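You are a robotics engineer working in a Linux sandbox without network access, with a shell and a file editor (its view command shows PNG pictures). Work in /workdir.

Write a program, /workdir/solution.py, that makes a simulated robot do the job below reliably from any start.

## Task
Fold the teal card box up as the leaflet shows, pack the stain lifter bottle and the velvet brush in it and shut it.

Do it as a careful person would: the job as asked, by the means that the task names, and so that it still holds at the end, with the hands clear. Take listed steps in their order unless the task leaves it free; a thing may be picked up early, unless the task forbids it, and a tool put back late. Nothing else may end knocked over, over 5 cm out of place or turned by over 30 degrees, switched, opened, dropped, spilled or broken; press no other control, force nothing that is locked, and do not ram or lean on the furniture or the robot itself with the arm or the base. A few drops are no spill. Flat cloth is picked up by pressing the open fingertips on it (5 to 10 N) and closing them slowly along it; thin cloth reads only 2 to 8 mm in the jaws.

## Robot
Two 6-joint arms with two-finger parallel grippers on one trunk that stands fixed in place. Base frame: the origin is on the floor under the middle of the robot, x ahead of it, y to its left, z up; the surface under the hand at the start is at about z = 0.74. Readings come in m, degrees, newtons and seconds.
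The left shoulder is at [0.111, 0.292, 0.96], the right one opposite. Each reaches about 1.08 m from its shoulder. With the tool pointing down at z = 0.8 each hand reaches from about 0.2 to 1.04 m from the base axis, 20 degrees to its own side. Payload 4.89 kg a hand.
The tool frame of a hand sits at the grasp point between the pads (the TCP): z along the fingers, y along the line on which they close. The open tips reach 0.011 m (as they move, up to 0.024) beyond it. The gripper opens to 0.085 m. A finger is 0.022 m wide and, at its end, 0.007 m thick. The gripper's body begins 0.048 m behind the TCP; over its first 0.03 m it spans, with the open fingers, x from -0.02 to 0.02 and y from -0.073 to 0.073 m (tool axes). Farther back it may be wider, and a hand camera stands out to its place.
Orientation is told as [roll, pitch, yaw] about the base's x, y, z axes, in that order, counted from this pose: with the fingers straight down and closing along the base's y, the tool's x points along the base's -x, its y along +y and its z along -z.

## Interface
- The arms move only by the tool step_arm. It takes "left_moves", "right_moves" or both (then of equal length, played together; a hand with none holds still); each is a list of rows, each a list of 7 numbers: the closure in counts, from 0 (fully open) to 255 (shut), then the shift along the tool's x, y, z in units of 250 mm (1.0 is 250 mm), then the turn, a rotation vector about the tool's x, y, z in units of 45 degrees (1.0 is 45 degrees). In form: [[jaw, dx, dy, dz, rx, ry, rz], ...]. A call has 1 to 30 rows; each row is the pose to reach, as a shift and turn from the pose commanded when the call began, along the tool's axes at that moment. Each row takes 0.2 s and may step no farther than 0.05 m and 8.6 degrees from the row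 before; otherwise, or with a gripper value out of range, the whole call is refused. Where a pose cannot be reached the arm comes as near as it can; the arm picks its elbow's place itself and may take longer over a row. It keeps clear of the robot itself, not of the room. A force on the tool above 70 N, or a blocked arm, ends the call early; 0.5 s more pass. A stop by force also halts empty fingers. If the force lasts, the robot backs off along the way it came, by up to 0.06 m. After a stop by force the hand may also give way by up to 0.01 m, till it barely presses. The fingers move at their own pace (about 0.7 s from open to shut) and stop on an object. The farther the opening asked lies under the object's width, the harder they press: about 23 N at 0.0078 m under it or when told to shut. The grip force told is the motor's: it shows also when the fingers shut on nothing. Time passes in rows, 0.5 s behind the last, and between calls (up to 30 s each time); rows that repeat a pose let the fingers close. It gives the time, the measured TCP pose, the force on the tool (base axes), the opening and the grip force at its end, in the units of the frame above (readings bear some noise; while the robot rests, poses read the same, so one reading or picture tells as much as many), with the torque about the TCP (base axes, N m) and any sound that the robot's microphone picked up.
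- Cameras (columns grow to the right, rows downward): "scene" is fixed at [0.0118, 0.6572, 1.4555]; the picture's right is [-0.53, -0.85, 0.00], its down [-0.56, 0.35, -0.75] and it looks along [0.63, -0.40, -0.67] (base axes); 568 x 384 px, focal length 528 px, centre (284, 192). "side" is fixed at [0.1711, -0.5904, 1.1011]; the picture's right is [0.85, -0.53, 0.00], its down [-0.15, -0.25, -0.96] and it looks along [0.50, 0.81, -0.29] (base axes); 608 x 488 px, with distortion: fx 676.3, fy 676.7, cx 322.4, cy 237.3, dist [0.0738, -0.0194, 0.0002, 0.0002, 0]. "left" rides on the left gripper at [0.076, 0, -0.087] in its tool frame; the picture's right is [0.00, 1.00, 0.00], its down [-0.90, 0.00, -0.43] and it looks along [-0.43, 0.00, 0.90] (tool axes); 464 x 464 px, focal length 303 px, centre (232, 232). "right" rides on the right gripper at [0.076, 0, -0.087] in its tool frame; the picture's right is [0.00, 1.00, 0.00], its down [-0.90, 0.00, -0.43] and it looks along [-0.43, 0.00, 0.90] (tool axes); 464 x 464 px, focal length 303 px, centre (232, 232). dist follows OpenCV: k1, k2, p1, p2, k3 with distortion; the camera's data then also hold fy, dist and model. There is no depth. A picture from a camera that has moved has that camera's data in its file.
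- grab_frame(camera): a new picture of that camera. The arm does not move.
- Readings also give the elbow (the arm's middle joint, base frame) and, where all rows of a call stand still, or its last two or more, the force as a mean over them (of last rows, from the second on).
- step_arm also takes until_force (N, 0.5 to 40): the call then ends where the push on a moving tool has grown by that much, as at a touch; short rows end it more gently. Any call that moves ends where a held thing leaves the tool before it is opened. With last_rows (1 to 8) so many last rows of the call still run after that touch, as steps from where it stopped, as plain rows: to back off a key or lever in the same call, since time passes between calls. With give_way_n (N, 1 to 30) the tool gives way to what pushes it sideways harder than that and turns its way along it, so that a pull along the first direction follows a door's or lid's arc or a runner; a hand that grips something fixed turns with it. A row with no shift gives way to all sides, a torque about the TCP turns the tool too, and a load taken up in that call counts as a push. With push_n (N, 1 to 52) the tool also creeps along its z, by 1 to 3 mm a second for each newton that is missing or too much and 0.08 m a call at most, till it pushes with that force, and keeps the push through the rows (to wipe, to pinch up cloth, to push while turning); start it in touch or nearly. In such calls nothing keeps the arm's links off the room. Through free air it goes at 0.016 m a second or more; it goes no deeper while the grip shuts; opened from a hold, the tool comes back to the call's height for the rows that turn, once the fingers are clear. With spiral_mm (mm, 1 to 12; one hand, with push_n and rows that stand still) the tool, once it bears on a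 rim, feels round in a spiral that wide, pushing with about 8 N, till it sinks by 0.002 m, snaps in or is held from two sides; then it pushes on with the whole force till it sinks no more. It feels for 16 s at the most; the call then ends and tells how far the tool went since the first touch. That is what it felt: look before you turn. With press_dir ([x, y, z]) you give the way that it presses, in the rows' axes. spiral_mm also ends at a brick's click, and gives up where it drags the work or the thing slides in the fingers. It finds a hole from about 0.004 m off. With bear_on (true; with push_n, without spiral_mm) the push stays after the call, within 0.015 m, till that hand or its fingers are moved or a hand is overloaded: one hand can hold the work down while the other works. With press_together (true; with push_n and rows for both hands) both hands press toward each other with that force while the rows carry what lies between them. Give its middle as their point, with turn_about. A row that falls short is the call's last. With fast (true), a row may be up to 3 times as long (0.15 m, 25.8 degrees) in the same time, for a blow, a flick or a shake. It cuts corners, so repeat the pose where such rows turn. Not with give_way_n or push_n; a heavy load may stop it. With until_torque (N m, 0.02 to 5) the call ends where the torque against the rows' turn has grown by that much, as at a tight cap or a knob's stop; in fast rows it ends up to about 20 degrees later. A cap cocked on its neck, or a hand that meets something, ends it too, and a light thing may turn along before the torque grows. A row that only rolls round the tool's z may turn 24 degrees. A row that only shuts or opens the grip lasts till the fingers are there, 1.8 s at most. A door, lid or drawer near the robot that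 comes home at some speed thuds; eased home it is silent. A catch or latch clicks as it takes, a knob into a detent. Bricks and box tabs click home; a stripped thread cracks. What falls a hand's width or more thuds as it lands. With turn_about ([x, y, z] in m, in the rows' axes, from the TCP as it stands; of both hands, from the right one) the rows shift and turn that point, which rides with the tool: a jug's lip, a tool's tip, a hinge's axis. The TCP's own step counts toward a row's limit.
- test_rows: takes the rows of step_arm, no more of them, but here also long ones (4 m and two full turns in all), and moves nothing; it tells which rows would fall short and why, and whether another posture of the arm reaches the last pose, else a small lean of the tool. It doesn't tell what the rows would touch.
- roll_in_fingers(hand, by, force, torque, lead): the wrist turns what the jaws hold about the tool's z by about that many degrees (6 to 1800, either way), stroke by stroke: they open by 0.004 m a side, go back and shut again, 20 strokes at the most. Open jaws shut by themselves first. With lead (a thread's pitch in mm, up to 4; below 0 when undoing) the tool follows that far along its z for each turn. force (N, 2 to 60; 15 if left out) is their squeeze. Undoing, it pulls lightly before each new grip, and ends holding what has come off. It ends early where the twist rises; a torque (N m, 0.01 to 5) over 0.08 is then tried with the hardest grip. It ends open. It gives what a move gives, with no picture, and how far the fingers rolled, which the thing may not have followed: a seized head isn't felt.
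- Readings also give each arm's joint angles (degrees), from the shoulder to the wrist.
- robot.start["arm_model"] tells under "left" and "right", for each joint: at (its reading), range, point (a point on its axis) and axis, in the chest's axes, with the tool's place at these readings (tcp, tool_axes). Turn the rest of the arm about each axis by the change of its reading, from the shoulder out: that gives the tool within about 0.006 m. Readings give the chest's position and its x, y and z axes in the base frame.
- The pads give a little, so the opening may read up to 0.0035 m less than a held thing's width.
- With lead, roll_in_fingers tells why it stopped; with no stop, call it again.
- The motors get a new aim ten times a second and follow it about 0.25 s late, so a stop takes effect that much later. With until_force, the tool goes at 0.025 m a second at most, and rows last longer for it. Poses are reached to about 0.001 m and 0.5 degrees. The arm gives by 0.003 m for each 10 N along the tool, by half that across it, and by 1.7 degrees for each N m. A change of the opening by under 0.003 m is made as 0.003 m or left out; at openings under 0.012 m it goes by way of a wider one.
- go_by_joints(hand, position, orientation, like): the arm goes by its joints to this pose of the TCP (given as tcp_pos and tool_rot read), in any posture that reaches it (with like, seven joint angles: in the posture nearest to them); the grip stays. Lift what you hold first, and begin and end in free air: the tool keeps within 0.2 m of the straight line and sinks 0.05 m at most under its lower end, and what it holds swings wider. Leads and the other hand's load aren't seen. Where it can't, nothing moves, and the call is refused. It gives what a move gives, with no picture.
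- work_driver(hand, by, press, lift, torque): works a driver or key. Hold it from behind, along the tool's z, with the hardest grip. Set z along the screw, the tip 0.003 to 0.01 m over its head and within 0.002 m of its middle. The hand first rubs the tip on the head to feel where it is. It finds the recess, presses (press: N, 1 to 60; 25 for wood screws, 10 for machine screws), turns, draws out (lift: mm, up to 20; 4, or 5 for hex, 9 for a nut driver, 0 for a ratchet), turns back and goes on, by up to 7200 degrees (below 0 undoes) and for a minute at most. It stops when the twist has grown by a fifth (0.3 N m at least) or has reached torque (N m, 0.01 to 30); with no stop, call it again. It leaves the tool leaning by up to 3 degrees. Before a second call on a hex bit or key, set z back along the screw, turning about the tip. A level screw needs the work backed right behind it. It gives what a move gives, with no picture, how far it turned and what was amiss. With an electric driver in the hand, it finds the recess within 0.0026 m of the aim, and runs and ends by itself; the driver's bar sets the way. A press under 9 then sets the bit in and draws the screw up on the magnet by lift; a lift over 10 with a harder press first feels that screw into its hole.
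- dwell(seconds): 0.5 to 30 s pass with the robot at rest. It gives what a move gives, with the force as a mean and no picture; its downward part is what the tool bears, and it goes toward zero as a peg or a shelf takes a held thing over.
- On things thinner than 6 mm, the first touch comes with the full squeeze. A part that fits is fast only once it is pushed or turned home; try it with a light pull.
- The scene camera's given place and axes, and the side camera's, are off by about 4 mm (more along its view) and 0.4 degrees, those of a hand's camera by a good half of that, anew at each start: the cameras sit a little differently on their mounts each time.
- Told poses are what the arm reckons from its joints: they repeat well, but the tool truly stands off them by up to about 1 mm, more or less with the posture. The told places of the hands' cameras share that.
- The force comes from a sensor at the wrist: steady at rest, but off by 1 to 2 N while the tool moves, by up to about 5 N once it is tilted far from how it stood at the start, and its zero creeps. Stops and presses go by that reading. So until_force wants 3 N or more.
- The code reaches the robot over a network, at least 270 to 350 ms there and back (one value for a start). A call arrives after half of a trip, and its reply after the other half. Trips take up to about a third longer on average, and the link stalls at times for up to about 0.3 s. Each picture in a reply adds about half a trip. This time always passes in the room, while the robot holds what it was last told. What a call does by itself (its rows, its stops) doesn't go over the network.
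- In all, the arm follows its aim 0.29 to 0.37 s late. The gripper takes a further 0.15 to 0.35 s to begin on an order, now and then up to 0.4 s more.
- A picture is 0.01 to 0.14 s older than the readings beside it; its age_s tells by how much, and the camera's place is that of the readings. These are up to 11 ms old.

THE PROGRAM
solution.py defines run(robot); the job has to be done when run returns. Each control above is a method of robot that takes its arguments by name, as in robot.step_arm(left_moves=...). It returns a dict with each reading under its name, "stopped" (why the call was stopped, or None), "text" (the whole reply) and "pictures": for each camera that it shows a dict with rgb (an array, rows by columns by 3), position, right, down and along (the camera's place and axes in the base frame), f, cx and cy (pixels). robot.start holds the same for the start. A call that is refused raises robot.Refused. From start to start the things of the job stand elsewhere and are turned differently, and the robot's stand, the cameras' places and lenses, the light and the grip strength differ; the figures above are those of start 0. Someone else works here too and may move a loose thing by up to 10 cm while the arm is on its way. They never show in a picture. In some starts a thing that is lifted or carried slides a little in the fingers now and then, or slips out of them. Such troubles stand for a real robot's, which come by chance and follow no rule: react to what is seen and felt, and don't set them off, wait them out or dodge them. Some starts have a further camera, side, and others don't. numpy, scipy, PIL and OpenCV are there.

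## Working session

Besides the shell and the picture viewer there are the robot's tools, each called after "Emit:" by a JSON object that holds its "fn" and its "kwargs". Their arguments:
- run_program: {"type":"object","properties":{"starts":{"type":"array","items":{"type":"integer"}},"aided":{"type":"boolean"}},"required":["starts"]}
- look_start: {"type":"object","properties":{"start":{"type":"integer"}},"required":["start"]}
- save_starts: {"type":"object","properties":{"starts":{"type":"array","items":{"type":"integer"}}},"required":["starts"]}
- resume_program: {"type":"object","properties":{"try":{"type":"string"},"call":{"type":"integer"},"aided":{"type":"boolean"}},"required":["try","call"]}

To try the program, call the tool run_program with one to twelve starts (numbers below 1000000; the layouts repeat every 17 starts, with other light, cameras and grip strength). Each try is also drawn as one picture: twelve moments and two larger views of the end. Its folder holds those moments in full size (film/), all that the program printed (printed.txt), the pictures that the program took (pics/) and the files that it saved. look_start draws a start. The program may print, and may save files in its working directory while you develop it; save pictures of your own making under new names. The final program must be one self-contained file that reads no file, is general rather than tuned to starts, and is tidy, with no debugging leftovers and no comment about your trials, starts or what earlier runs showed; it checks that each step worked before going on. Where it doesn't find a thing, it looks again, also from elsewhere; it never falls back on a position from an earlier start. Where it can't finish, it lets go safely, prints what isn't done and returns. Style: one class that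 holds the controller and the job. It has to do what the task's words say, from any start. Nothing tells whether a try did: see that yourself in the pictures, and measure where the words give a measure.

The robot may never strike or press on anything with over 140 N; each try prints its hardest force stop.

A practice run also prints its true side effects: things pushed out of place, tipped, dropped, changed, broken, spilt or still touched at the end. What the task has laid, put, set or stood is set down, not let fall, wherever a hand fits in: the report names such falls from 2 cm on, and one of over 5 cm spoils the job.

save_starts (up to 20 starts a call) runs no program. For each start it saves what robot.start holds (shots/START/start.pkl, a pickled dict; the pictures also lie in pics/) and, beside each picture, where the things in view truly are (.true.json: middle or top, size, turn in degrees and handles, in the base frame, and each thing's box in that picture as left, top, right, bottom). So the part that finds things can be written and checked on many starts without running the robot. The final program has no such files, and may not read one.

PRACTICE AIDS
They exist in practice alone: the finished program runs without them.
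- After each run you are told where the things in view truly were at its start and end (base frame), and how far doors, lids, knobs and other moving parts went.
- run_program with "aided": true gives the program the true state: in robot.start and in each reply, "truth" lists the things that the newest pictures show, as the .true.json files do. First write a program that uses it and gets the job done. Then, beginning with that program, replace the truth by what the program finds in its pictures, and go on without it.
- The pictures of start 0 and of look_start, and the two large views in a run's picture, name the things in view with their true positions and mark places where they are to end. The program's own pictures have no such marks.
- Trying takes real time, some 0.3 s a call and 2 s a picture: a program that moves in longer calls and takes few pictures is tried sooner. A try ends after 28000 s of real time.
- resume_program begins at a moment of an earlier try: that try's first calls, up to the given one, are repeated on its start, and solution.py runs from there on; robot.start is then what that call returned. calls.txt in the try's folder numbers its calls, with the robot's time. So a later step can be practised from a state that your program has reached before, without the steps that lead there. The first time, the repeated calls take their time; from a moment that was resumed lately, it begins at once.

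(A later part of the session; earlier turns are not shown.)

Emit:
{"fn": "run_program", "kwargs": {"starts": [0,1,2,3,5,8,13,15], "aided": true}}

```text
start 0: the program ran to its end; ended at 318 s after 128 calls; force stops 1, the hardest at 71 N; side effects: care box is still touched; care box inner is still touched; picture: runs/044_start0/film.png
truly, at the start (base frame, m): teal card box middle [0.65, 0.086, 0.741], turned 17.0 degrees; stain lifter bottle middle [0.695, 0.559, 0.75], turned 1.0 degrees; teal card box inside top [0.65, 0.088, 0.743], turned 17.0 degrees; velvet brush middle [0.54, -0.133, 0.751], turned -81.0 degrees; teal card box lid flap middle [0.564, 0.368, 0.741], turned to 0.0 degrees (shut 90.0, open 0.0); teal card box left front ear middle [0.571, -0.048, 0.741], turned to -0.0 degrees (shut 90.0, open 0.0); teal card box right lid wing middle [0.691, 0.312, 0.741], turned to 0.0 degrees (shut 90.0, open 0.0); teal card box lid middle [0.591, 0.278, 0.741], turned to 0.0 degrees (shut 90.0, open 0.0); scrap tray middle [0.535, 0.715, 0.755], turned -90.0 degrees; teal card box inner wall middle [0.696, -0.065, 0.741], turned to 0.0 degrees (shut 90.0, open 0.0); teal card box wall top middle [0.689, -0.039, 0.741], turned to -0.0 degrees (shut 90.0, open 0.0); teal card box left side middle [0.54, 0.052, 0.741], turned to 0.0 degrees (shut 90.0, open 0.0); teal card box front wall middle [0.681, -0.013, 0.741], turned to -0.0 degrees (shut 90.0, open 0.0); screw button middle [0.655, 0.857, 0.935], turned -90.0 degrees; teal card box left lid wing middle [0.49, 0.25, 0.741], turned to 0.0 degrees (shut 90.0, open 0.0); teal card box right back ear middle [0.731, 0.218, 0.741], turned to 0.0 degrees (shut 90.0, open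 0.0)
truly, at the end (base frame, m): teal card box middle [0.611, 0.142, 0.741], turned -3.0 degrees; stain lifter bottle middle [0.695, 0.559, 0.75], turned 1.0 degrees; teal card box inside top [0.611, 0.144, 0.743], turned -3.0 degrees; velvet brush middle [0.54, -0.133, 0.751], turned -81.0 degrees; teal card box inner wall middle [0.608, 0.078, 0.786], turned to 89.2 degrees (shut 90.0, open 0.0); teal card box back wall middle [0.616, 0.246, 0.742], turned to 0.5 degrees (shut 90.0, open 0.0); teal card box wall top middle [0.607, 0.055, 0.792], turned to 34.7 degrees (shut 90.0, open 0.0); teal card box front wall middle [0.607, 0.058, 0.765], turned to 77.9 degrees (shut 90.0, open 0.0); teal card box left front ear middle [0.546, 0.074, 0.765], turned to 97.5 degrees (shut 90.0, open 0.0); teal card box right front ear middle [0.669, 0.068, 0.764], turned to 97.6 degrees (shut 90.0, open 0.0); teal card box left side middle [0.521, 0.147, 0.766], turned to 92.0 degrees (shut 90.0, open 0.0); teal card box right side middle [0.702, 0.138, 0.766], turned to 92.0 degrees (shut 90.0, open 0.0); teal card box right back ear middle [0.712, 0.24, 0.766], turned to -10.6 degrees (shut 90.0, open 0.0); teal card box left back ear middle [0.519, 0.249, 0.766], turned to -14.9 degrees (shut 90.0, open 0.0); teal card box lid middle [0.621, 0.343, 0.742], turned to -0.6 degrees (shut 90.0, open 0.0); teal card box left lid wing middle [0.516, 0.352, 0.742], turned to 0.1 degrees (shut 90.0, open 0.0)
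truly, parts that move: teal card box lid flap turns from 90 (shut) to 0 (open) degrees: 0 at the start, -0.1 to 0 on the way, 0 at the end; teal card box left front ear turns from 90 (shut) to 0 (open) degrees: -0 at the start, -35 to 158.1 on the way, 97.5 at the end; teal card box right lid wing turns from 90 (shut) to 0 (open) degrees: 0 at the start, 0 to 0.1 on the way, 0.1 at the end; teal card box lid turns from 90 (shut) to 0 (open) degrees: 0 at the start, -0.8 to 0 on the way, -0.6 at the end; teal card box inner wall turns from 90 (shut) to 0 (open) degrees: 0 at the start, 0 to 99.9 on the way, 89.2 at the end; teal card box wall top turns from 90 (shut) to 0 (open) degrees: -0 at the start, -0.2 to 60.5 on the way, 34.7 at the end; teal card box left side turns from 90 (shut) to 0 (open) degrees: 0 at the start, 0 to 148.5 on the way, 92 at the end; teal card box front wall turns from 90 (shut) to 0 (open) degrees: -0 at the start, -0.2 to 94.2 on the way, 77.9 at the end
EXC stopped in row 15 (right hand): the force on the tool passed its limit at 71 N (the readings are from after the stop); the commanded pose is now the measured one

start 1: the program ran to its end; ended at 463 s after 186 calls; force stops 0; side effects: care box is still touched; picture: runs/044_start1/film.png
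truly, at the start (base frame, m): teal card box middle [0.718, 0.077, 0.741], turned 15.0 degrees; stain lifter bottle middle [0.716, 0.642, 0.75], turned -169.0 degrees; teal card box inside top [0.718, 0.078, 0.743], turned 15.0 degrees; velvet brush middle [0.512, 0.099, 0.751], turned -62.0 degrees; teal card box left front ear middle [0.634, -0.055, 0.741], turned to -0.0 degrees (shut 90.0, open 0.0); teal card box wall top middle [0.752, -0.049, 0.741], turned to -0.0 degrees (shut 90.0, open 0.0); teal card box inner wall middle [0.759, -0.075, 0.741], turned to 0.0 degrees (shut 90.0, open 0.0); teal card box front wall middle [0.745, -0.023, 0.741], turned to -0.0 degrees (shut 90.0, open 0.0); teal card box left side middle [0.607, 0.047, 0.741], turned to 0.0 degrees (shut 90.0, open 0.0); scrap tray middle [0.535, 0.715, 0.755], turned -90.0 degrees; teal card box right front ear middle [0.857, 0.005, 0.741], turned to -0.0 degrees (shut 90.0, open 0.0); teal card box left back ear middle [0.58, 0.146, 0.741], turned to 0.0 degrees (shut 90.0, open 0.0); teal card box back wall middle [0.692, 0.176, 0.741], turned to -0.0 degrees (shut 90.0, open 0.0); teal card box right side middle [0.83, 0.107, 0.741], turned to 0.0 degrees (shut 90.0, open 0.0); edge foam block middle [0.655, 0.857, 0.832], turned -90.0 degrees; spring middle [0.655, 0.904, 0.832], turned -90.0 degrees
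truly, at the end (base frame, m): teal card box middle [0.678, 0.035, 0.741], turned 1.0 degrees; stain lifter bottle middle [0.716, 0.642, 0.75], turned -169.0 degrees; teal card box inside top [0.678, 0.037, 0.743], turned 1.0 degrees; velvet brush middle [0.47, 0.189, 0.751], turned 90.0 degrees; teal card box back wall middle [0.677, 0.139, 0.742], turned to 0.5 degrees (shut 90.0, open 0.0); teal card box inner wall middle [0.679, -0.062, 0.794], turned to 67.0 degrees (shut 90.0, open 0.0); teal card box wall top middle [0.68, -0.08, 0.777], turned to 35.4 degrees (shut 90.0, open 0.0); teal card box front wall middle [0.679, -0.062, 0.757], turned to 41.3 degrees (shut 90.0, open 0.0); teal card box right front ear middle [0.745, -0.04, 0.77], turned to 89.7 degrees (shut 90.0, open 0.0); teal card box left front ear middle [0.614, -0.041, 0.769], turned to 90.1 degrees (shut 90.0, open 0.0); teal card box right back ear middle [0.777, 0.139, 0.764], turned to -9.5 degrees (shut 90.0, open 0.0); teal card box left back ear middle [0.576, 0.136, 0.764], turned to -13.6 degrees (shut 90.0, open 0.0); teal card box left side middle [0.584, 0.034, 0.765], turned to 82.8 degrees (shut 90.0, open 0.0); teal card box right side middle [0.773, 0.037, 0.765], turned to 81.5 degrees (shut 90.0, open 0.0); teal card box lid middle [0.676, 0.237, 0.742], turned to -0.5 degrees (shut 90.0, open 0.0); teal card box left lid wing middle [0.57, 0.239, 0.742], turned to 0.1 degrees (shut 90.0, open 0.0)
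truly, parts that move: teal card box left front ear turns from 90 (shut) to 0 (open) degrees: -0 at the start, -32.7 to 158.7 on the way, 90.1 at the end; teal card box wall top turns from 90 (shut) to 0 (open) degrees: -0 at the start, -0.1 to 70.3 on the way, 35.4 at the end; teal card box inner wall turns from 90 (shut) to 0 (open) degrees: 0 at the start, 0 to 121.2 on the way, 67 at the end; teal card box front wall turns from 90 (shut) to 0 (open) degrees: -0 at the start, -0.1 to 92.3 on the way, 41.3 at the end; teal card box left side turns from 90 (shut) to 0 (open) degrees: 0 at the start, 0 to 147.9 on the way, 82.8 at the end; teal card box right front ear turns from 90 (shut) to 0 (open) degrees: -0 at the start, -25.7 to 158 on the way, 89.7 at the end; teal card box left back ear turns from 90 (shut) to 0 (open) degrees: 0 at the start, -32.7 to 0.5 on the way, -13.6 at the end; teal card box back wall turns from 90 (shut) to 0 (open) degrees: -0 at the start, -0 to 0.7 on the way, 0.5 at the end
EXC the tabs haven't clicked home

start 2: the program ran to its end; ended at 749 s after 298 calls; force stops 0; side effects: none; picture: runs/044_start2/film.png
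truly, at the start (base frame, m): teal card box middle [0.725, 0.383, 0.741], turned 151.0 degrees; stain lifter bottle middle [0.653, 0.707, 0.75], turned -44.0 degrees; teal card box inside top [0.724, 0.382, 0.743], turned 151.0 degrees; velvet brush middle [0.716, 0.023, 0.751], turned 168.0 degrees; teal card box lid flap middle [0.581, 0.126, 0.741], turned to 0.0 degrees (shut 90.0, open 0.0); teal card box lid middle [0.627, 0.208, 0.741], turned to 0.0 degrees (shut 90.0, open 0.0); teal card box left lid wing middle [0.717, 0.153, 0.741], turned to 0.0 degrees (shut 90.0, open 0.0); teal card box right lid wing middle [0.533, 0.256, 0.741], turned to 0.0 degrees (shut 90.0, open 0.0); teal card box right back ear middle [0.574, 0.35, 0.741], turned to 0.0 degrees (shut 90.0, open 0.0); teal card box right side middle [0.624, 0.44, 0.741], turned to 0.0 degrees (shut 90.0, open 0.0); teal card box back wall middle [0.674, 0.293, 0.741], turned to -0.0 degrees (shut 90.0, open 0.0); teal card box left back ear middle [0.775, 0.237, 0.741], turned to 0.0 degrees (shut 90.0, open 0.0); teal card box right front ear middle [0.676, 0.531, 0.741], turned to -0.0 degrees (shut 90.0, open 0.0)
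truly, at the end (base frame, m): teal card box middle [0.696, 0.316, 0.741], turned 179.0 degrees; stain lifter bottle middle [0.727, 0.312, 0.753], turned 90.0 degrees; teal card box inside top [0.696, 0.314, 0.743], turned 179.0 degrees; velvet brush middle [0.55, 0.019, 0.751], turned 135.0 degrees; teal card box right lid wing middle [0.607, 0.146, 0.829], turned to 90.3 degrees (shut 90.0, open 0.0); teal card box lid flap middle [0.693, 0.08, 0.874], turned to 64.4 degrees (shut 90.0, open 0.0); teal card box lid middle [0.694, 0.137, 0.812], turned to 0.2 degrees (shut 90.0, open 0.0); teal card box right back ear middle [0.63, 0.24, 0.766], turned to 89.3 degrees (shut 90.0, open 0.0); teal card box left lid wing middle [0.78, 0.144, 0.829], turned to 92.6 degrees (shut 90.0, open 0.0); teal card box back wall middle [0.695, 0.217, 0.755], turned to 35.1 degrees (shut 90.0, open 0.0); teal card box right side middle [0.604, 0.317, 0.766], turned to 89.2 degrees (shut 90.0, open 0.0); teal card box left back ear middle [0.76, 0.239, 0.766], turned to 89.5 degrees (shut 90.0, open 0.0); teal card box right front ear middle [0.634, 0.392, 0.766], turned to 89.6 degrees (shut 90.0, open 0.0); teal card box wall top middle [0.697, 0.392, 0.79], turned to 89.4 degrees (shut 90.0, open 0.0); teal card box left side middle [0.788, 0.315, 0.766], turned to 89.2 degrees (shut 90.0, open 0.0); teal card box inner wall middle [0.697, 0.388, 0.766], turned to 89.8 degrees (shut 90.0, open 0.0)
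truly, parts that move: teal card box lid flap turns from 90 (shut) to 0 (open) degrees: 0 at the start, -0.1 to 119.8 on the way, 64.4 at the end; teal card box lid turns from 90 (shut) to 0 (open) degrees: 0 at the start, -0.6 to 1.2 on the way, 0.2 at the end; teal card box left lid wing turns from 90 (shut) to 0 (open) degrees: 0 at the start, 0 to 159.2 on the way, 92.6 at the end; teal card box right lid wing turns from 90 (shut) to 0 (open) degrees: 0 at the start, 0 to 161.1 on the way, 90.3 at the end; teal card box right back ear turns from 90 (shut) to 0 (open) degrees: 0 at the start, -40.8 to 159.3 on the way, 89.3 at the end; teal card box right side turns from 90 (shut) to 0 (open) degrees: 0 at the start, 0 to 149.8 on the way, 89.2 at the end; teal card box back wall turns from 90 (shut) to 0 (open) degrees: -0 at the start, -0.1 to 91.5 on the way, 35.1 at the end; teal card box left back ear turns from 90 (shut) to 0 (open) degrees: 0 at the start, -26.3 to 160.1 on the way, 89.5 at the end
EXC left hand out of reach, approached as far as the arm can: row 13 (row 13: the arm would meet the other arm; short by 0.041 m and 3.0 degrees)

start 3: the program ran to its end; ended at 746 s after 298 calls; force stops 0; side effects: none; picture: runs/044_start3/film.png
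truly, at the start (base frame, m): teal card box middle [0.679, 0.272, 0.741], turned -158.0 degrees; stain lifter bottle middle [0.78, 0.526, 0.75], turned -53.0 degrees; teal card box inside top [0.679, 0.27, 0.743], turned -158.0 degrees; velvet brush middle [0.554, -0.04, 0.751], turned -93.0 degrees; teal card box right front ear middle [0.532, 0.326, 0.741], turned to -0.0 degrees (shut 90.0, open 0.0); teal card box right lid wing middle [0.657, 0.043, 0.741], turned to 0.0 degrees (shut 90.0, open 0.0); teal card box right back ear middle [0.61, 0.133, 0.741], turned to 0.0 degrees (shut 90.0, open 0.0); teal card box inner wall middle [0.62, 0.418, 0.741], turned to 0.0 degrees (shut 90.0, open 0.0); teal card box wall top middle [0.63, 0.393, 0.741], turned to -0.0 degrees (shut 90.0, open 0.0); teal card box front wall middle [0.64, 0.368, 0.741], turned to -0.0 degrees (shut 90.0, open 0.0); teal card box lid middle [0.753, 0.085, 0.741], turned to 0.0 degrees (shut 90.0, open 0.0); teal card box right side middle [0.571, 0.229, 0.741], turned to 0.0 degrees (shut 90.0, open 0.0); teal card box back wall middle [0.717, 0.176, 0.741], turned to -0.0 degrees (shut 90.0, open 0.0); teal card box lid flap middle [0.788, -0.002, 0.741], turned to 0.0 degrees (shut 90.0, open 0.0); teal card box left front ear middle [0.747, 0.412, 0.741], turned to -0.0 degrees (shut 90.0, open 0.0); scrap tray middle [0.535, 0.765, 0.755], turned -90.0 degrees
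truly, at the end (base frame, m): teal card box middle [0.661, 0.305, 0.741], turned -166.0 degrees; stain lifter bottle middle [0.694, 0.311, 0.753], turned -76.0 degrees; teal card box inside top [0.662, 0.304, 0.743], turned -166.0 degrees; velvet brush middle [0.628, 0.296, 0.754], turned 104.0 degrees; teal card box lid middle [0.663, 0.3, 0.786], turned to 93.4 degrees (shut 90.0, open 0.0); teal card box wall top middle [0.642, 0.379, 0.79], turned to 89.6 degrees (shut 90.0, open 0.0); teal card box inner wall middle [0.643, 0.375, 0.766], turned to 89.5 degrees (shut 90.0, open 0.0); teal card box back wall middle [0.681, 0.228, 0.766], turned to 89.0 degrees (shut 90.0, open 0.0); teal card box lid flap middle [0.644, 0.371, 0.764], turned to 86.6 degrees (shut 90.0, open 0.0); teal card box right lid wing middle [0.578, 0.28, 0.768], turned to 89.8 degrees (shut 90.0, open 0.0); teal card box left lid wing middle [0.746, 0.323, 0.768], turned to 90.9 degrees (shut 90.0, open 0.0); teal card box front wall middle [0.641, 0.382, 0.766], turned to 89.4 degrees (shut 90.0, open 0.0); teal card box right side middle [0.572, 0.283, 0.766], turned to 89.5 degrees (shut 90.0, open 0.0); teal card box left side middle [0.75, 0.328, 0.766], turned to 89.5 degrees (shut 90.0, open 0.0); teal card box right back ear middle [0.617, 0.216, 0.766], turned to 89.5 degrees (shut 90.0, open 0.0); teal card box left back ear middle [0.743, 0.248, 0.766], turned to 89.8 degrees (shut 90.0, open 0.0)
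truly, parts that move: teal card box right front ear turns from 90 (shut) to 0 (open) degrees: -0 at the start, -47.8 to 157.2 on the way, 89.6 at the end; teal card box right lid wing turns from 90 (shut) to 0 (open) degrees: 0 at the start, 0 to 163.4 on the way, 89.8 at the end; teal card box right back ear turns from 90 (shut) to 0 (open) degrees: 0 at the start, -47.7 to 159.8 on the way, 89.5 at the end; teal card box inner wall turns from 90 (shut) to 0 (open) degrees: 0 at the start, 0 to 108 on the way, 89.5 at the end; teal card box wall top turns from 90 (shut) to 0 (open) degrees: -0 at the start, -0.1 to 90.2 on the way, 89.6 at the end; teal card box front wall turns from 90 (shut) to 0 (open) degrees: -0 at the start, -0.1 to 91.1 on the way, 89.4 at the end; teal card box lid turns from 90 (shut) to 0 (open) degrees: 0 at the start, -0.7 to 93.4 on the way, 93.4 at the end; teal card box right side turns from 90 (shut) to 0 (open) degrees: 0 at the start, 0 to 151.6 on the way, 89.5 at the end
The box is folded, packed and shut.

start 5: the program ran to its end; ended at 284 s after 114 calls; force stops 0; side effects: care box is still touched; picture: runs/044_start5/film.png
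truly, at the start (base frame, m): teal card box middle [0.593, 0.325, 0.741], turned 170.0 degrees; stain lifter bottle middle [0.621, 0.587, 0.75], turned 18.0 degrees; teal card box inside top [0.593, 0.324, 0.743], turned 170.0 degrees; velvet brush middle [0.583, -0.055, 0.751], turned -119.0 degrees; teal card box lid flap middle [0.544, 0.035, 0.741], turned to 0.0 degrees (shut 90.0, open 0.0); teal card box lid middle [0.559, 0.127, 0.741], turned to 0.0 degrees (shut 90.0, open 0.0); teal card box right front ear middle [0.497, 0.448, 0.741], turned to -0.0 degrees (shut 90.0, open 0.0); teal card box left lid wing middle [0.663, 0.106, 0.741], turned to 0.0 degrees (shut 90.0, open 0.0); teal card box right lid wing middle [0.455, 0.142, 0.741], turned to 0.0 degrees (shut 90.0, open 0.0); teal card box right side middle [0.479, 0.345, 0.741], turned to 0.0 degrees (shut 90.0, open 0.0); teal card box wall top middle [0.615, 0.454, 0.741], turned to -0.0 degrees (shut 90.0, open 0.0); teal card box inner wall middle [0.62, 0.481, 0.741], turned to 0.0 degrees (shut 90.0, open 0.0); teal card box front wall middle [0.611, 0.427, 0.741], turned to -0.0 degrees (shut 90.0, open 0.0); teal card box back wall middle [0.576, 0.224, 0.741], turned to -0.0 degrees (shut 90.0, open 0.0); teal card box left back ear middle [0.69, 0.205, 0.741], turned to 0.0 degrees (shut 90.0, open 0.0); teal card box right back ear middle [0.462, 0.244, 0.741], turned to 0.0 degrees (shut 90.0, open 0.0)
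truly, at the end (base frame, m): teal card box middle [0.612, 0.316, 0.741], turned 178.0 degrees; stain lifter bottle middle [0.621, 0.587, 0.75], turned 18.0 degrees; teal card box inside top [0.612, 0.315, 0.743], turned 178.0 degrees; velvet brush middle [0.581, -0.091, 0.751], turned -165.0 degrees; teal card box back wall middle [0.608, 0.213, 0.742], turned to 0.5 degrees (shut 90.0, open 0.0); teal card box left side middle [0.728, 0.312, 0.744], turned to 6.1 degrees (shut 90.0, open 0.0); teal card box right side middle [0.519, 0.32, 0.766], turned to 86.5 degrees (shut 90.0, open 0.0); teal card box right back ear middle [0.506, 0.219, 0.765], turned to -21.3 degrees (shut 90.0, open 0.0); teal card box left back ear middle [0.723, 0.209, 0.744], turned to 0.2 degrees (shut 90.0, open 0.0); teal card box left front ear middle [0.731, 0.417, 0.744], turned to -0.0 degrees (shut 90.0, open 0.0); teal card box lid middle [0.604, 0.115, 0.742], turned to -0.6 degrees (shut 90.0, open 0.0); teal card box front wall middle [0.616, 0.42, 0.742], turned to 0.3 degrees (shut 90.0, open 0.0); teal card box left lid wing middle [0.71, 0.108, 0.742], turned to 0.1 degrees (shut 90.0, open 0.0); box leaflet middle [0.932, 0.269, 0.873], turned -103.0 degrees; teal card box right lid wing middle [0.499, 0.116, 0.742], turned to 0.1 degrees (shut 90.0, open 0.0); teal card box wall top middle [0.617, 0.447, 0.742], turned to -0.1 degrees (shut 90.0, open 0.0)
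truly, parts that move: teal card box lid flap turns from 90 (shut) to 0 (open) degrees: 0 at the start, 0 to 0 on the way, -0 at the end; teal card box lid turns from 90 (shut) to 0 (open) degrees: 0 at the start, -0.6 to 0 on the way, -0.6 at the end; teal card box right front ear turns from 90 (shut) to 0 (open) degrees: -0 at the start, -46.9 to -0 on the way, -21.3 at the end; teal card box left lid wing turns from 90 (shut) to 0 (open) degrees: 0 at the start, 0 to 0.1 on the way, 0.1 at the end; teal card box right lid wing turns from 90 (shut) to 0 (open) degrees: 0 at the start, 0 to 0.1 on the way, 0.1 at the end; teal card box right side turns from 90 (shut) to 0 (open) degrees: 0 at the start, 0 to 151.4 on the way, 86.5 at the end; teal card box wall top turns from 90 (shut) to 0 (open) degrees: -0 at the start, -0.1 to -0 on the way, -0.1 at the end; teal card box inner wall turns from 90 (shut) to 0 (open) degrees: 0 at the start, 0 to 0.2 on the way, 0.1 at the end
EXC the far side doesn't stay up

start 8: the program ran to its end; ended at 221 s after 83 calls; force stops 0; side effects: care box is still touched; picture: runs/044_start8/film.png
truly, at the start (base frame, m): teal card box middle [0.681, 0.307, 0.741], turned 166.0 degrees; stain lifter bottle middle [0.742, 0.64, 0.75], turned -33.0 degrees; teal card box inside top [0.681, 0.306, 0.743], turned 166.0 degrees; velvet brush middle [0.7, -0.052, 0.751], turned 4.0 degrees; teal card box lid flap middle [0.612, 0.021, 0.741], turned to 0.0 degrees (shut 90.0, open 0.0); teal card box lid middle [0.634, 0.112, 0.741], turned to 0.0 degrees (shut 90.0, open 0.0); teal card box right lid wing middle [0.531, 0.134, 0.741], turned to 0.0 degrees (shut 90.0, open 0.0); scrap tray middle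 [0.585, 0.815, 0.755], turned -90.0 degrees; teal card box left lid wing middle [0.736, 0.084, 0.741], turned to 0.0 degrees (shut 90.0, open 0.0); teal card box back wall middle [0.657, 0.207, 0.741], turned to -0.0 degrees (shut 90.0, open 0.0); teal card box right back ear middle [0.545, 0.235, 0.741], turned to 0.0 degrees (shut 90.0, open 0.0); teal card box left back ear middle [0.769, 0.18, 0.741], turned to 0.0 degrees (shut 90.0, open 0.0)
truly, at the end (base frame, m): teal card box middle [0.67, 0.336, 0.741], turned 174.0 degrees; stain lifter bottle middle [0.742, 0.64, 0.75], turned -33.0 degrees; teal card box inside top [0.67, 0.334, 0.743], turned 174.0 degrees; velvet brush middle [0.7, -0.052, 0.751], turned 4.0 degrees; teal card box back wall middle [0.658, 0.233, 0.742], turned to 0.4 degrees (shut 90.0, open 0.0); teal card box right side middle [0.555, 0.349, 0.743], turned to 3.4 degrees (shut 90.0, open 0.0); teal card box right back ear middle [0.544, 0.247, 0.743], turned to 0.2 degrees (shut 90.0, open 0.0); teal card box left back ear middle [0.773, 0.22, 0.742], turned to 0.3 degrees (shut 90.0, open 0.0); teal card box right front ear middle [0.567, 0.453, 0.743], turned to -0.0 degrees (shut 90.0, open 0.0); teal card box left side middle [0.785, 0.322, 0.742], turned to 0.2 degrees (shut 90.0, open 0.0); teal card box lid middle [0.647, 0.136, 0.742], turned to -0.4 degrees (shut 90.0, open 0.0); teal card box front wall middle [0.682, 0.438, 0.742], turned to 0.5 degrees (shut 90.0, open 0.0); teal card box right lid wing middle [0.542, 0.144, 0.742], turned to 0.1 degrees (shut 90.0, open 0.0); teal card box left lid wing middle [0.752, 0.121, 0.742], turned to 0.1 degrees (shut 90.0, open 0.0); teal card box wall top middle [0.685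, 0.465, 0.742], turned to -0.1 degrees (shut 90.0, open 0.0); teal card box left front ear middle [0.797, 0.427, 0.742], turned to -0.0 degrees (shut 90.0, open 0.0)
truly, parts that move: teal card box lid flap turns from 90 (shut) to 0 (open) degrees: 0 at the start, 0 to 0.1 on the way, 0.1 at the end; teal card box lid turns from 90 (shut) to 0 (open) degrees: 0 at the start, -0.4 to 0 on the way, -0.4 at the end; teal card box right lid wing turns from 90 (shut) to 0 (open) degrees: 0 at the start, 0 to 0.1 on the way, 0.1 at the end; teal card box left lid wing turns from 90 (shut) to 0 (open) degrees: 0 at the start, 0 to 0.1 on the way, 0.1 at the end; teal card box back wall turns from 90 (shut) to 0 (open) degrees: -0 at the start, -0 to 0.4 on the way, 0.4 at the end; teal card box right back ear turns from 90 (shut) to 0 (open) degrees: 0 at the start, 0 to 0.3 on the way, 0.2 at the end; teal card box left back ear turns from 90 (shut) to 0 (open) degrees: 0 at the start, 0 to 0.3 on the way, 0.3 at the end; teal card box right front ear turns from 90 (shut) to 0 (open) degrees: -0 at the start, -0 to -0 on the way, -0 at the end
EXC the near side doesn't stay up

start 13: the program ran to its end; ended at 806 s after 322 calls; force stops 0; side effects: none; picture: runs/044_start13/film.png
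truly, at the start (base frame, m): teal card box middle [0.598, 0.384, 0.741], turned 144.0 degrees; stain lifter bottle middle [0.796, 0.701, 0.75], turned 66.0 degrees; teal card box inside top [0.597, 0.383, 0.743], turned 144.0 degrees; velvet brush middle [0.593, 0.033, 0.751], turned 146.0 degrees; teal card box left lid wing middle [0.562, 0.157, 0.741], turned to 0.0 degrees (shut 90.0, open 0.0); teal card box lid flap middle [0.424, 0.147, 0.741], turned to 0.0 degrees (shut 90.0, open 0.0); teal card box lid middle [0.479, 0.222, 0.741], turned to -0.0 degrees (shut 90.0, open 0.0); teal card box left back ear middle [0.631, 0.233, 0.741], turned to 0.0 degrees (shut 90.0, open 0.0); teal card box right front ear middle [0.567, 0.537, 0.741], turned to -0.0 degrees (shut 90.0, open 0.0); teal card box right side middle [0.505, 0.453, 0.741], turned to 0.0 degrees (shut 90.0, open 0.0); teal card box back wall middle [0.537, 0.301, 0.741], turned to -0.0 degrees (shut 90.0, open 0.0); scrap tray middle [0.535, 0.815, 0.755], turned -90.0 degrees; teal card box right back ear middle [0.445, 0.37, 0.741], turned to 0.0 degrees (shut 90.0, open 0.0); teal card box right lid wing middle [0.393, 0.282, 0.741], turned to 0.0 degrees (shut 90.0, open 0.0); teal card box left side middle [0.692, 0.316, 0.741], turned to -0.0 degrees (shut 90.0, open 0.0); teal card box front wall middle [0.66, 0.468, 0.741], turned to -0.0 degrees (shut 90.0, open 0.0)
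truly, at the end (base frame, m): teal card box middle [0.612, 0.38, 0.741], turned 177.0 degrees; stain lifter bottle middle [0.645, 0.374, 0.753], turned 87.0 degrees; teal card box inside top [0.612, 0.378, 0.743], turned 177.0 degrees; velvet brush middle [0.578, 0.378, 0.754], turned -93.0 degrees; teal card box lid middle [0.612, 0.373, 0.786], turned to 94.4 degrees (shut 90.0, open 0.0); teal card box wall top middle [0.616, 0.456, 0.79], turned to 89.8 degrees (shut 90.0, open 0.0); teal card box inner wall middle [0.616, 0.452, 0.766], turned to 89.3 degrees (shut 90.0, open 0.0); teal card box back wall middle [0.608, 0.3, 0.766], turned to 88.1 degrees (shut 90.0, open 0.0); teal card box lid flap middle [0.616, 0.448, 0.763], turned to 85.4 degrees (shut 90.0, open 0.0); teal card box left lid wing middle [0.698, 0.371, 0.768], turned to 93.4 degrees (shut 90.0, open 0.0); teal card box front wall middle [0.616, 0.459, 0.766], turned to 89.4 degrees (shut 90.0, open 0.0); teal card box right lid wing middle [0.525, 0.38, 0.768], turned to 89.8 degrees (shut 90.0, open 0.0); teal card box left side middle [0.704, 0.375, 0.766], turned to 89.6 degrees (shut 90.0, open 0.0); teal card box right side middle [0.521, 0.385, 0.766], turned to 89.6 degrees (shut 90.0, open 0.0); teal card box left back ear middle [0.673, 0.3, 0.766], turned to 89.5 degrees (shut 90.0, open 0.0); teal card box right back ear middle [0.543, 0.307, 0.766], turned to 89.5 degrees (shut 90.0, open 0.0)
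truly, parts that move: teal card box left lid wing turns from 90 (shut) to 0 (open) degrees: 0 at the start, 0 to 161.3 on the way, 93.4 at the end; teal card box lid flap turns from 90 (shut) to 0 (open) degrees: 0 at the start, 0 to 120.9 on the way, 85.4 at the end; teal card box lid turns from 90 (shut) to 0 (open) degrees: -0 at the start, -0.7 to 94.4 on the way, 94.4 at the end; teal card box left back ear turns from 90 (shut) to 0 (open) degrees: 0 at the start, -25.4 to 162.5 on the way, 89.5 at the end; teal card box right front ear turns from 90 (shut) to 0 (open) degrees: -0 at the start, -47.3 to 158.1 on the way, 89.6 at the end; teal card box right side turns from 90 (shut) to 0 (open) degrees: 0 at the start, 0 to 151.5 on the way, 89.6 at the end; teal card box back wall turns from 90 (shut) to 0 (open) degrees: -0 at the start, -0.1 to 91.4 on the way, 88.1 at the end; teal card box right back ear turns from 90 (shut) to 0 (open) degrees: 0 at the start, -47.3 to 160.9 on the way, 89.5 at the end
The box is folded, packed and shut.

start 15: the program ran to its end; ended at 255 s after 98 calls; force stops 0; side effects: care box is still touched; picture: runs/044_start15/film.png
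truly, at the start (base frame, m): teal card box middle [0.616, 0.449, 0.741], turned -175.0 degrees; stain lifter bottle middle [0.561, 0.667, 0.75], turned 178.0 degrees; teal card box inside top [0.617, 0.448, 0.743], turned -175.0 degrees; velvet brush middle [0.709, 0.02, 0.751], turned 65.0 degrees; teal card box right front ear middle [0.492, 0.543, 0.741], turned to -0.0 degrees (shut 90.0, open 0.0); teal card box right side middle [0.501, 0.439, 0.741], turned to 0.0 degrees (shut 90.0, open 0.0); teal card box lid flap middle [0.644, 0.156, 0.741], turned to 0.0 degrees (shut 90.0, open 0.0); teal card box right lid wing middle [0.53, 0.236, 0.741], turned to 0.0 degrees (shut 90.0, open 0.0); teal card box front wall middle [0.607, 0.552, 0.741], turned to -0.0 degrees (shut 90.0, open 0.0); teal card box wall top middle [0.604, 0.579, 0.741], turned to -0.0 degrees (shut 90.0, open 0.0); teal card box lid middle [0.635, 0.249, 0.741], turned to 0.0 degrees (shut 90.0, open 0.0); teal card box right back ear middle [0.511, 0.336, 0.741], turned to 0.0 degrees (shut 90.0, open 0.0); teal card box inner wall middle [0.602, 0.606, 0.741], turned to 0.0 degrees (shut 90.0, open 0.0); teal card box back wall middle [0.626, 0.346, 0.741], turned to -0.0 degrees (shut 90.0, open 0.0); teal card box left lid wing middle [0.74, 0.255, 0.741], turned to 0.0 degrees (shut 90.0, open 0.0); scrap tray middle [0.535, 0.815, 0.755], turned -90.0 degrees
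truly, at the end (base frame, m): teal card box middle [0.615, 0.399, 0.741], turned 179.0 degrees; stain lifter bottle middle [0.561, 0.667, 0.75], turned 178.0 degrees; teal card box inside top [0.615, 0.398, 0.743], turned 179.0 degrees; velvet brush middle [0.709, 0.02, 0.751], turned 65.0 degrees; teal card box back wall middle [0.614, 0.296, 0.742], turned to 0.5 degrees (shut 90.0, open 0.0); teal card box left side middle [0.731, 0.398, 0.742], turned to 1.4 degrees (shut 90.0, open 0.0); teal card box right side middle [0.523, 0.4, 0.766], turned to 86.6 degrees (shut 90.0, open 0.0); teal card box right back ear middle [0.512, 0.3, 0.765], turned to -21.6 degrees (shut 90.0, open 0.0); teal card box left back ear middle [0.73, 0.295, 0.742], turned to 0.2 degrees (shut 90.0, open 0.0); teal card box left front ear middle [0.732, 0.503, 0.742], turned to 0.2 degrees (shut 90.0, open 0.0); teal card box lid middle [0.613, 0.198, 0.742], turned to -0.5 degrees (shut 90.0, open 0.0); teal card box front wall middle [0.616, 0.503, 0.742], turned to 0.4 degrees (shut 90.0, open 0.0); teal card box left lid wing middle [0.719, 0.194, 0.742], turned to 0.0 degrees (shut 90.0, open 0.0); teal card box right lid wing middle [0.508, 0.196, 0.742], turned to 0.0 degrees (shut 90.0, open 0.0); teal card box wall top middle [0.617, 0.53, 0.742], turned to -0.1 degrees (shut 90.0, open 0.0); teal card box right front ear middle [0.513, 0.503, 0.765], turned to -21.6 degrees (shut 90.0, open 0.0)
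truly, parts that move: teal card box right front ear turns from 90 (shut) to 0 (open) degrees: -0 at the start, -46.8 to -0 on the way, -21.6 at the end; teal card box right side turns from 90 (shut) to 0 (open) degrees: 0 at the start, 0 to 151.4 on the way, 86.6 at the end; teal card box lid flap turns from 90 (shut) to 0 (open) degrees: 0 at the start, -0.1 to 0 on the way, -0 at the end; teal card box right lid wing turns from 90 (shut) to 0 (open) degrees: 0 at the start, 0 to 0.1 on the way, 0 at the end; teal card box front wall turns from 90 (shut) to 0 (open) degrees: -0 at the start, -0 to 0.5 on the way, 0.4 at the end; teal card box wall top turns from 90 (shut) to 0 (open) degrees: -0 at the start, -0.2 to -0 on the way, -0.1 at the end; teal card box lid turns from 90 (shut) to 0 (open) degrees: 0 at the start, -0.6 to 0 on the way, -0.5 at the end; teal card box right back ear turns from 90 (shut) to 0 (open) degrees: 0 at the start, -46.7 to 0.3 on the way, -21.6 at the end
EXC the far side doesn't stay up
```

```bash
cd /workdir; for s in 5 8 15; do echo "#### $s"; sed -n '/^== 2/,$p' runs/044_start$s/log.txt | cut -c1-150 | grep -v "205\. *\] f\|\]   $" | head -40; done
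```

```text
#### 5
== 2 fold up the sides 114.8
L3 err [-0.4  0.8  0.2] [[143, 143], [130, 130]]   0.2s
L4 err [-0.3  0.9 -0.1] [[142, 142]] ns=-1(0)  0.1s
   145.0 F [-133.2  -11.    29.7] f[-22.8  -3.4  10.6] ns=38  
   146.6 F [-156.3   -9.8   28.3] f[ 0.7 -0.3  0.2] ns=14  
L5 err [-0.3  0.7  0.1] [[142, 142]] ns=30(14)  0.2s
   164.8 F [-70.7 -10.6  19.9] f[-8.7 -1.7  6.8] ns=151 nfe=-47 nbe=-47  
   166.9 F [-138.   -10.    64.9] f[ 0.1 -0.3 -0.5] ns=87 nfe=-21 nbe=-21  
L6 err [-0.2  0.9  0.1] [[148, 149]] ns=87(87) nbe=-12(-21)  0.2s
L7 err [-0.3  0.7  0.1] [[142, 143]] nbe=-12(-21) fs=-0(0)  0.2s
   182.0 F [126.  -10.2  28.4] f[ 0.3 -0.1 -0.3] fs=4  
L8 err [0.5 1.  0.3] [[149, 149]] nbe=-12(-21) fs=40(4)  0.2s
L9 err [0.2 1.  0.2] [[146, 146]] nbe=-12(-21) fs=42(4) ffe=-9(0) fbe=-12(0)  0.2s
   222.0 F [68.9 -9.7 17.7] f[ 0.1 -0.6  0.2] fs=5  
L10 err [-0.1  0.7  0. ] [[144, 146]] nbe=-12(-21) fs=42(5) ffe=-9(0) fbe=-12(0)  0.2s
L11 err [0.  0.8 0.1] [[143, 144]] nbe=-12(-21) fs=41(5) ffe=-10(0) fbe=-12(0)  0.2s
   262.1 F [ 69.8 -10.1  17.2] f[-0.2 -0.2  0. ] fs=4  
L12 err [0.2 0.9 0.1] [[148, 149]] nbe=-12(-21) fs=42(4) ffe=-10(-0) fbe=-12(0)  0.2s
   282.1 F [ 69.  -10.4  17.7] f[-0.3 -0.4  0.2] fs=6  
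!! the far side doesn't stay up

#### 8
== 2 fold up the sides 82.2
L2 err [-1.2  0.2  0. ] [[145, 145], [128, 128]]   0.2s
L3 err [-0.9  0.1  0.1] [[146, 146]] ns=-0(0)  0.2s
   113.9 F [-125.7  -10.5   28.2] f[-0.   0.9 -0.1] ns=2  
L4 err [-1.  -0.2  0.2] [[145, 146]] ns=41(2)  0.1s
L5 err [-1.2 -0.2 -0. ] [[148, 150]] ns=45(2) nfe=-9(0) nbe=-12(0)  0.2s
   155.5 F [-68.7 -10.1  17.9] f[0.2 0.5 0.4] ns=3  
L6 err [-0.9  0.1 -0.2] [[148, 148]] ns=42(3) nfe=-9(-0) nbe=-12(0)  0.2s
L7 err [-0.6  0.2  0.1] [[147, 147]] ns=43(3) nfe=-9(-0) nbe=-12(0)  0.2s
L8 err [-0.9  0.2  0.1] [[147, 147]] ns=42(3) nfe=-9(-0) nbe=-12(0)  0.2s
!! the near side doesn't stay up

#### 15
== 2 fold up the sides 77.9
L2 err [ 0.8  0.7 -0.1] [[144, 144], [121, 122]]   0.2s
L3 err [ 0.6  1.  -0. ] [[145, 145]] ns=-1(0)  0.1s
   109.6 F [-133.   -11.1   30.2] f[-22.1  -5.   11.6] ns=39  
   111.3 F [-157.2  -10.2   27.9] f[ 0.3 -0.7  0.7] ns=15  
L4 err [ 0.5  0.6 -0.1] [[144, 144]] ns=31(15)  0.2s
   130.2 F [-70.4 -10.   20. ] f[-8.3 -1.2  6.8] ns=151 nfe=-47 nbe=-47  
   132.4 F [-138.2   -9.4   64.5] f[-0.4 -0.4 -0.3] ns=87 nfe=-22 nbe=-22  
L5 err [0.9 1.  0.1] [[143, 145]] ns=87(87) nbe=-12(-22)  0.2s
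L6 err [0.6 0.8 0.1] [[148, 151]] nbe=-12(-22) fs=-0(0)  0.2s
   148.1 F [126.1 -10.2  28.4] f[-0.6 -0.1 -0.3] fs=1  
L7 err [1.3 1.  0.2] [[142, 144]] nbe=-12(-22) fs=42(1)  0.2s
L8 err [1.  0.9 0.2] [[145, 146]] nbe=-12(-22) fs=44(1) ffe=-9(0) fbe=-12(0)  0.2s
L9 err [1.1 0.7 0.2] [[143, 147]] nbe=-12(-22) fs=45(1) ffe=-9(0) fbe=-12(0)  0.2s
L10 err [1.  0.6 0.1] [[141, 145]] nbe=-12(-22) fs=45(1) ffe=-9(0) fbe=-12(0)  0.2s
L11 err [1.1 0.8 0. ] [[143, 145]] nbe=-12(-22) fs=45(1) ffe=-9(0) fbe=-12(0)  0.1s
!! the far side doesn't stay up
```

```bash
cd /workdir && for s in 5 8 15; do echo "#### $s"; grep "calib" runs/044_start$s/log.txt; sed -n '/^== 2/,$p' runs/044_start$s/log.txt | cut -c1-150 | head -24; done; for s in 0 1 2 3 13; do echo "## $s"; grep calib runs/044_start$s/log.txt;  grep -E " (ns|fs|nW|fW|nw|fw|fl)=[2-4][0-9]  *$" runs/044_start$s/log.txt | cut -c1-100| head -8; done
```

```text
#### 5
calib [[89, 89], [131, 131], [96, 96], [131, 131], [148, 148], [129, 129], [145, 145], [153, 153]] z 739.4 [[0.2, -1.1, 0.3], [-0.1, -0.4, -0.5], [-0.2, 1.1, -0.3], [0.5, -1.2, 5.8]] [0.2 0.8 0.2] edge [ 434. -144.]
== 2 fold up the sides 114.8
   120.5 B [ -0.5 268.7 205.4] f[ 0.3  1.  -0.5]   
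   124.0 F [  0.2 -97.8 204.8] f[-0.2 -0.5 -0.1]   
L3 err [-0.4  0.8  0.2] [[143, 143], [130, 130]]   0.2s
   129.5 B [-0.4 43.9 89.4] f[-0.4 -2.   0.9]   
   131.3 B [-0.1 43.8 17.3] f[-0.8 -0.7  0. ]   
   133.4 B [ 0.2 43.4  3.7] f[-6.6  0.8 35.4]   
   135.5 F [ -0.  -98.  205.7] f[-0.  -0.4  0.1]   
L4 err [-0.3  0.9 -0.1] [[142, 142]] ns=-1(0)  0.1s
   139.7 F [-157.9  -10.9   84.1] f[ 0.2 -0.3  0. ]   
   141.5 F [-157.3   -9.7    8. ] f[ 0.3 -0.2  0.4]   
   145.0 F [-133.2  -11.    29.7] f[-22.8  -3.4  10.6] ns=38  
   146.6 F [-156.3   -9.8   28.3] f[ 0.7 -0.3  0.2] ns=14  
   150.3 F [  0.  -98.9 204.4] f[-0.5  0.  -0.1]   
L5 err [-0.3  0.7  0.1] [[142, 142]] ns=30(14)  0.2s
   154.6 F [-156.    -9.9   84.4] f[-0.1 -0.4  0.1]   
   156.3 F [-157.8  -10.     7.9] f[-0.  -0.2  0.4]   
   164.8 F [-70.7 -10.6  19.9] f[-8.7 -1.7  6.8] ns=151 nfe=-47 nbe=-47  
   166.9 F [-138.   -10.    64.9] f[ 0.1 -0.3 -0.5] ns=87 nfe=-21 nbe=-21  
   170.5 F [  0.3 -98.6 204.5] f[-0.1  0.  -0.4]   
L6 err [-0.2  0.9  0.1] [[148, 149]] ns=87(87) nbe=-12(-21)  0.2s
   172.5 F [  0.8 -97.6 205.4] f[-0.4 -0.1  0.2]   
L7 err [-0.3  0.7  0.1] [[142, 143]] nbe=-12(-21) fs=-0(0)  0.2s
   176.7 F [157.1 -10.3  84.9] f[-0.4 -0.3  0.3]   
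#### 8
calib [[67, 67], [106, 106], [87, 87], [112, 112], [148, 148], [147, 147], [108, 108], [159, 159]] z 739.8 [[-0.3, -0.2, -0.1], [1.9, -0.7, 0.7], [0.3, 0.2, 0.1], [-1.5, -0.5, 4.2]] [-0.7  0.3 -0. ] edge [482. -94.]
== 2 fold up the sides 82.2
    87.9 B [ -0.3 269.3 204.8] f[ 0.6  0.2 -0.5]   
    91.6 F [  0.4 -98.3 205.7] f[ 0.3  0.2 -0.4]   
L2 err [-1.2  0.2  0. ] [[145, 145], [128, 128]]   0.2s
    97.3 B [ 0.2 44.2 88.6] f[-2.3  1.6 -1.6]   
    99.2 B [-0.3 44.6 18.1] f[-1.3  2.  -1. ]   
   101.4 B [ 0.2 44.3  3.9] f[-9.1  7.3 32.7]   
   103.8 F [  0.2 -98.2 205.1] f[0.1 0.1 0.2]   
L3 err [-0.9  0.1  0.1] [[146, 146]] ns=-0(0)  0.2s
   108.2 F [-158.    -9.6   85.7] f[0.2 0.5 0.1]   
   110.2 F [-158.1   -9.9    7.3] f[0.3 0.7 0.4]   
   113.9 F [-125.7  -10.5   28.2] f[-0.   0.9 -0.1] ns=2  
   115.7 F [-156.8  -10.1   28.8] f[1.2 0.6 0.1]   
   119.5 F [  0.4 -98.5 205.1] f[0.3 0.9 0. ]   
L4 err [-1.  -0.2  0.2] [[145, 146]] ns=41(2)  0.1s
   123.9 F [-157.1  -10.2   84.8] f[1.2 0.4 0.6]   
   125.8 F [-158.6  -10.5    8.4] f[0.9 0.7 0.6]   
   134.5 F [-69.3  -9.8  18. ] f[-0.2  0.3  0.1]   
   136.8 F [-138.1   -9.8   64. ] f[-0.  -0.1 -0.3]   
   140.5 F [  0.1 -97.6 205.2] f[0.6 0.6 0.1]   
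L5 err [-1.2 -0.2 -0. ] [[148, 150]] ns=45(2) nfe=-9(0) nbe=-12(0)  0.2s
   144.9 F [-157.3  -10.9   84.1] f[0.4 0.2 0.4]   
   146.8 F [-158.1  -10.1    8.4] f[0.3 0.5 0.7]   
   155.5 F [-68.7 -10.1  17.9] f[0.2 0.5 0.4] ns=3  
#### 15
calib [[127, 127], [74, 74], [121, 121], [88, 88], [144, 144], [151, 151], [143, 143], [151, 151]] z 739.5 [[0.4, -1.0, -0.3], [0.3, -2.0, -2.2], [-0.4, 1.0, 0.3], [-0.4, -0.8, -2.4]] [ 0.6  1.4 -0.1] edge [434. -94.]
== 2 fold up the sides 77.9
    83.6 B [  0.4 268.1 205. ] f[-0.8  0.1 -0.5]   
    87.2 F [  0.5 -99.  205.1] f[-0.2  0.  -0.3]   
L2 err [ 0.8  0.7 -0.1] [[144, 144], [121, 122]]   0.2s
    93.1 B [ 0.2 44.9 87.9] f[-0.2 -0.6  0. ]   
    95.0 B [ 0.4 44.6 18.4] f[-0.1 -0.3  0.9]   
    97.2 B [-0.3 44.1  3.6] f[-7.6  6.4 32.1]   
    99.8 F [  0.1 -97.7 204.3] f[-0.5 -0.8  0.4]   
L3 err [ 0.6  1.  -0. ] [[145, 145]] ns=-1(0)  0.1s
   104.1 F [-158.   -10.8   86. ] f[ 0.3 -0.3  0.6]   
   106.0 F [-158.1  -10.3    7.8] f[ 0.4 -0.5  0.4]   
   109.6 F [-133.   -11.1   30.2] f[-22.1  -5.   11.6] ns=39  
   111.3 F [-157.2  -10.2   27.9] f[ 0.3 -0.7  0.7] ns=15  
   115.1 F [  0.9 -98.3 204.3] f[-0.7 -0.4  0. ]   
L4 err [ 0.5  0.6 -0.1] [[144, 144]] ns=31(15)  0.2s
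   119.6 F [-156.6   -9.3   85.6] f[ 0.4 -0.9  0.5]   
   121.4 F [-158.7   -9.9    7.7] f[-0.1 -0.5  0.4]   
   130.2 F [-70.4 -10.   20. ] f[-8.3 -1.2  6.8] ns=151 nfe=-47 nbe=-47  
   132.4 F [-138.2   -9.4   64.5] f[-0.4 -0.4 -0.3] ns=87 nfe=-22 nbe=-22  
   136.1 F [  0.7 -98.6 205.5] f[-0.9 -0.6  0. ]   
L5 err [0.9 1.  0.1] [[143, 145]] ns=87(87) nbe=-12(-22)  0.2s
   138.2 F [ -0.  -97.6 204.6] f[-0.8 -0.6  0.1]   
L6 err [0.6 0.8 0.1] [[148, 151]] nbe=-12(-22) fs=-0(0)  0.2s
   142.6 F [157.9 -10.3  86.2] f[-0.3 -0.9  0.3]   
## 0
calib [[65, 65], [142, 142], [67, 67], [128, 128], [150, 150], [140, 140], [145, 145], [143, 143]] z 739.7 [[-0.0, 0.4, -0.1], [2.6, -2.3, 0.3], [-0.0, -0.4, 0.1], [2.6, 0.8, -2.0]] [-0.1  0.9 -0.1] edge [ 434. -194.]
   121.4 F [-134.3  -10.4   30. ] f[-21.6  -5.4  11.8] ns=39  
   160.8 F [133.7 -11.2  34.6] f[16.3 -1.1  9.5] fs=46  
   162.6 F [157.8  -9.8  28.7] f[-0.5  0.6  0.6] fs=20  
## 1
calib [[48, 48], [135, 135], [60, 60], [127, 127], [146, 146], [100, 100], [139, 139], [103, 103]] z 739.8 [[0.1, -1.0, 0.2], [0.7, -2.7, -3.2], [-0.1, 1.0, -0.2], [5.1, 0.7, 0.0]] [-0.3  0.9  0.1] edge [ 434. -194.]
   160.4 F [-133.1  -10.5   31.1] f[-20.8  -4.7  11. ] ns=41  
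   196.9 F [132.7 -11.7  34.2] f[14.1 -1.6  8.3] fs=46  
## 2
calib [[89, 89], [75, 75], [74, 74], [103, 103], [105, 105], [133, 133], [89, 89], [148, 148]] z 740.8 [[-0.4, -0.4, -0.1], [1.0, -0.1, 3.1], [0.4, 0.4, 0.1], [-0.2, -2.2, -2.2]] [0.3 1.5 0.2] edge [484. -46.]
   165.6 F [-132.4  -10.9   30.4] f[-19.7  -3.1   9. ] ns=40  
   204.5 F [132.1 -12.2  33.6] f[14.1 -4.4  4.6] fs=45  
   518.1 F [-123.2  200.9   24. ] f[-22.4  -3.9   9.6] nw=38  
   558.2 F [123. 200.  27.] f[15.4 -3.6  6.5] fW=43  
   614.2 B [  1.  311.6  26.5] f[-3.2 22.1 14.4] fl=42  
## 3
calib [[53, 53], [110, 110], [77, 77], [94, 94], [150, 150], [100, 100], [125, 125], [99, 99]] z 740.4 [[0.7, -0.5, 0.5], [0.2, -1.7, -1.7], [-0.7, 0.5, -0.5], [1.2, -1.3, -1.2]] [ 1.3  0.2 -0.1] edge [ 436. -142.]
   110.5 F [-133.4  -11.5   30.1] f[-23.3  -5.2  11.9] ns=39  
   148.8 F [132.5 -11.4  33.6] f[15.  -3.1  7. ] fs=45  
   456.4 F [-123.9  200.8   23.2] f[-24.   -5.4   9.8] bw=37 nw=36  
   495.6 F [122.7 200.1  26.9] f[16.2 -2.2  6.7] bw=36 fW=42  
   550.3 B [  1.3 312.5  27.7] f[-5.3 22.2 13.7] fl=44  
## 13
calib [[110, 110], [81, 81], [119, 119], [81, 81], [140, 140], [108, 108], [121, 121], [153, 153]] z 739.8 [[-0.2, 0.0, 0.2], [-0.4, -0.9, 1.5], [0.2, -0.0, -0.2], [2.0, 0.9, 4.4]] [-0.  -0.1  0.1] edge [434. -94.]
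   167.0 F [-133.5  -11.2   30. ] f[-20.9  -4.4  10.1] ns=39  
   205.0 F [131.7 -12.3  33.1] f[13.9 -2.6  6.4] fs=44  
   511.8 F [-123.7  200.9   22.8] f[-22.9  -4.7   9.7] nw=35  
   550.6 F [122.6 200.9  27.4] f[16.2 -2.8  7.3] fW=43  
   606.8 B [ -0.2 331.6  21.5] f[0.6 0.1 0.1] fl=25  
```

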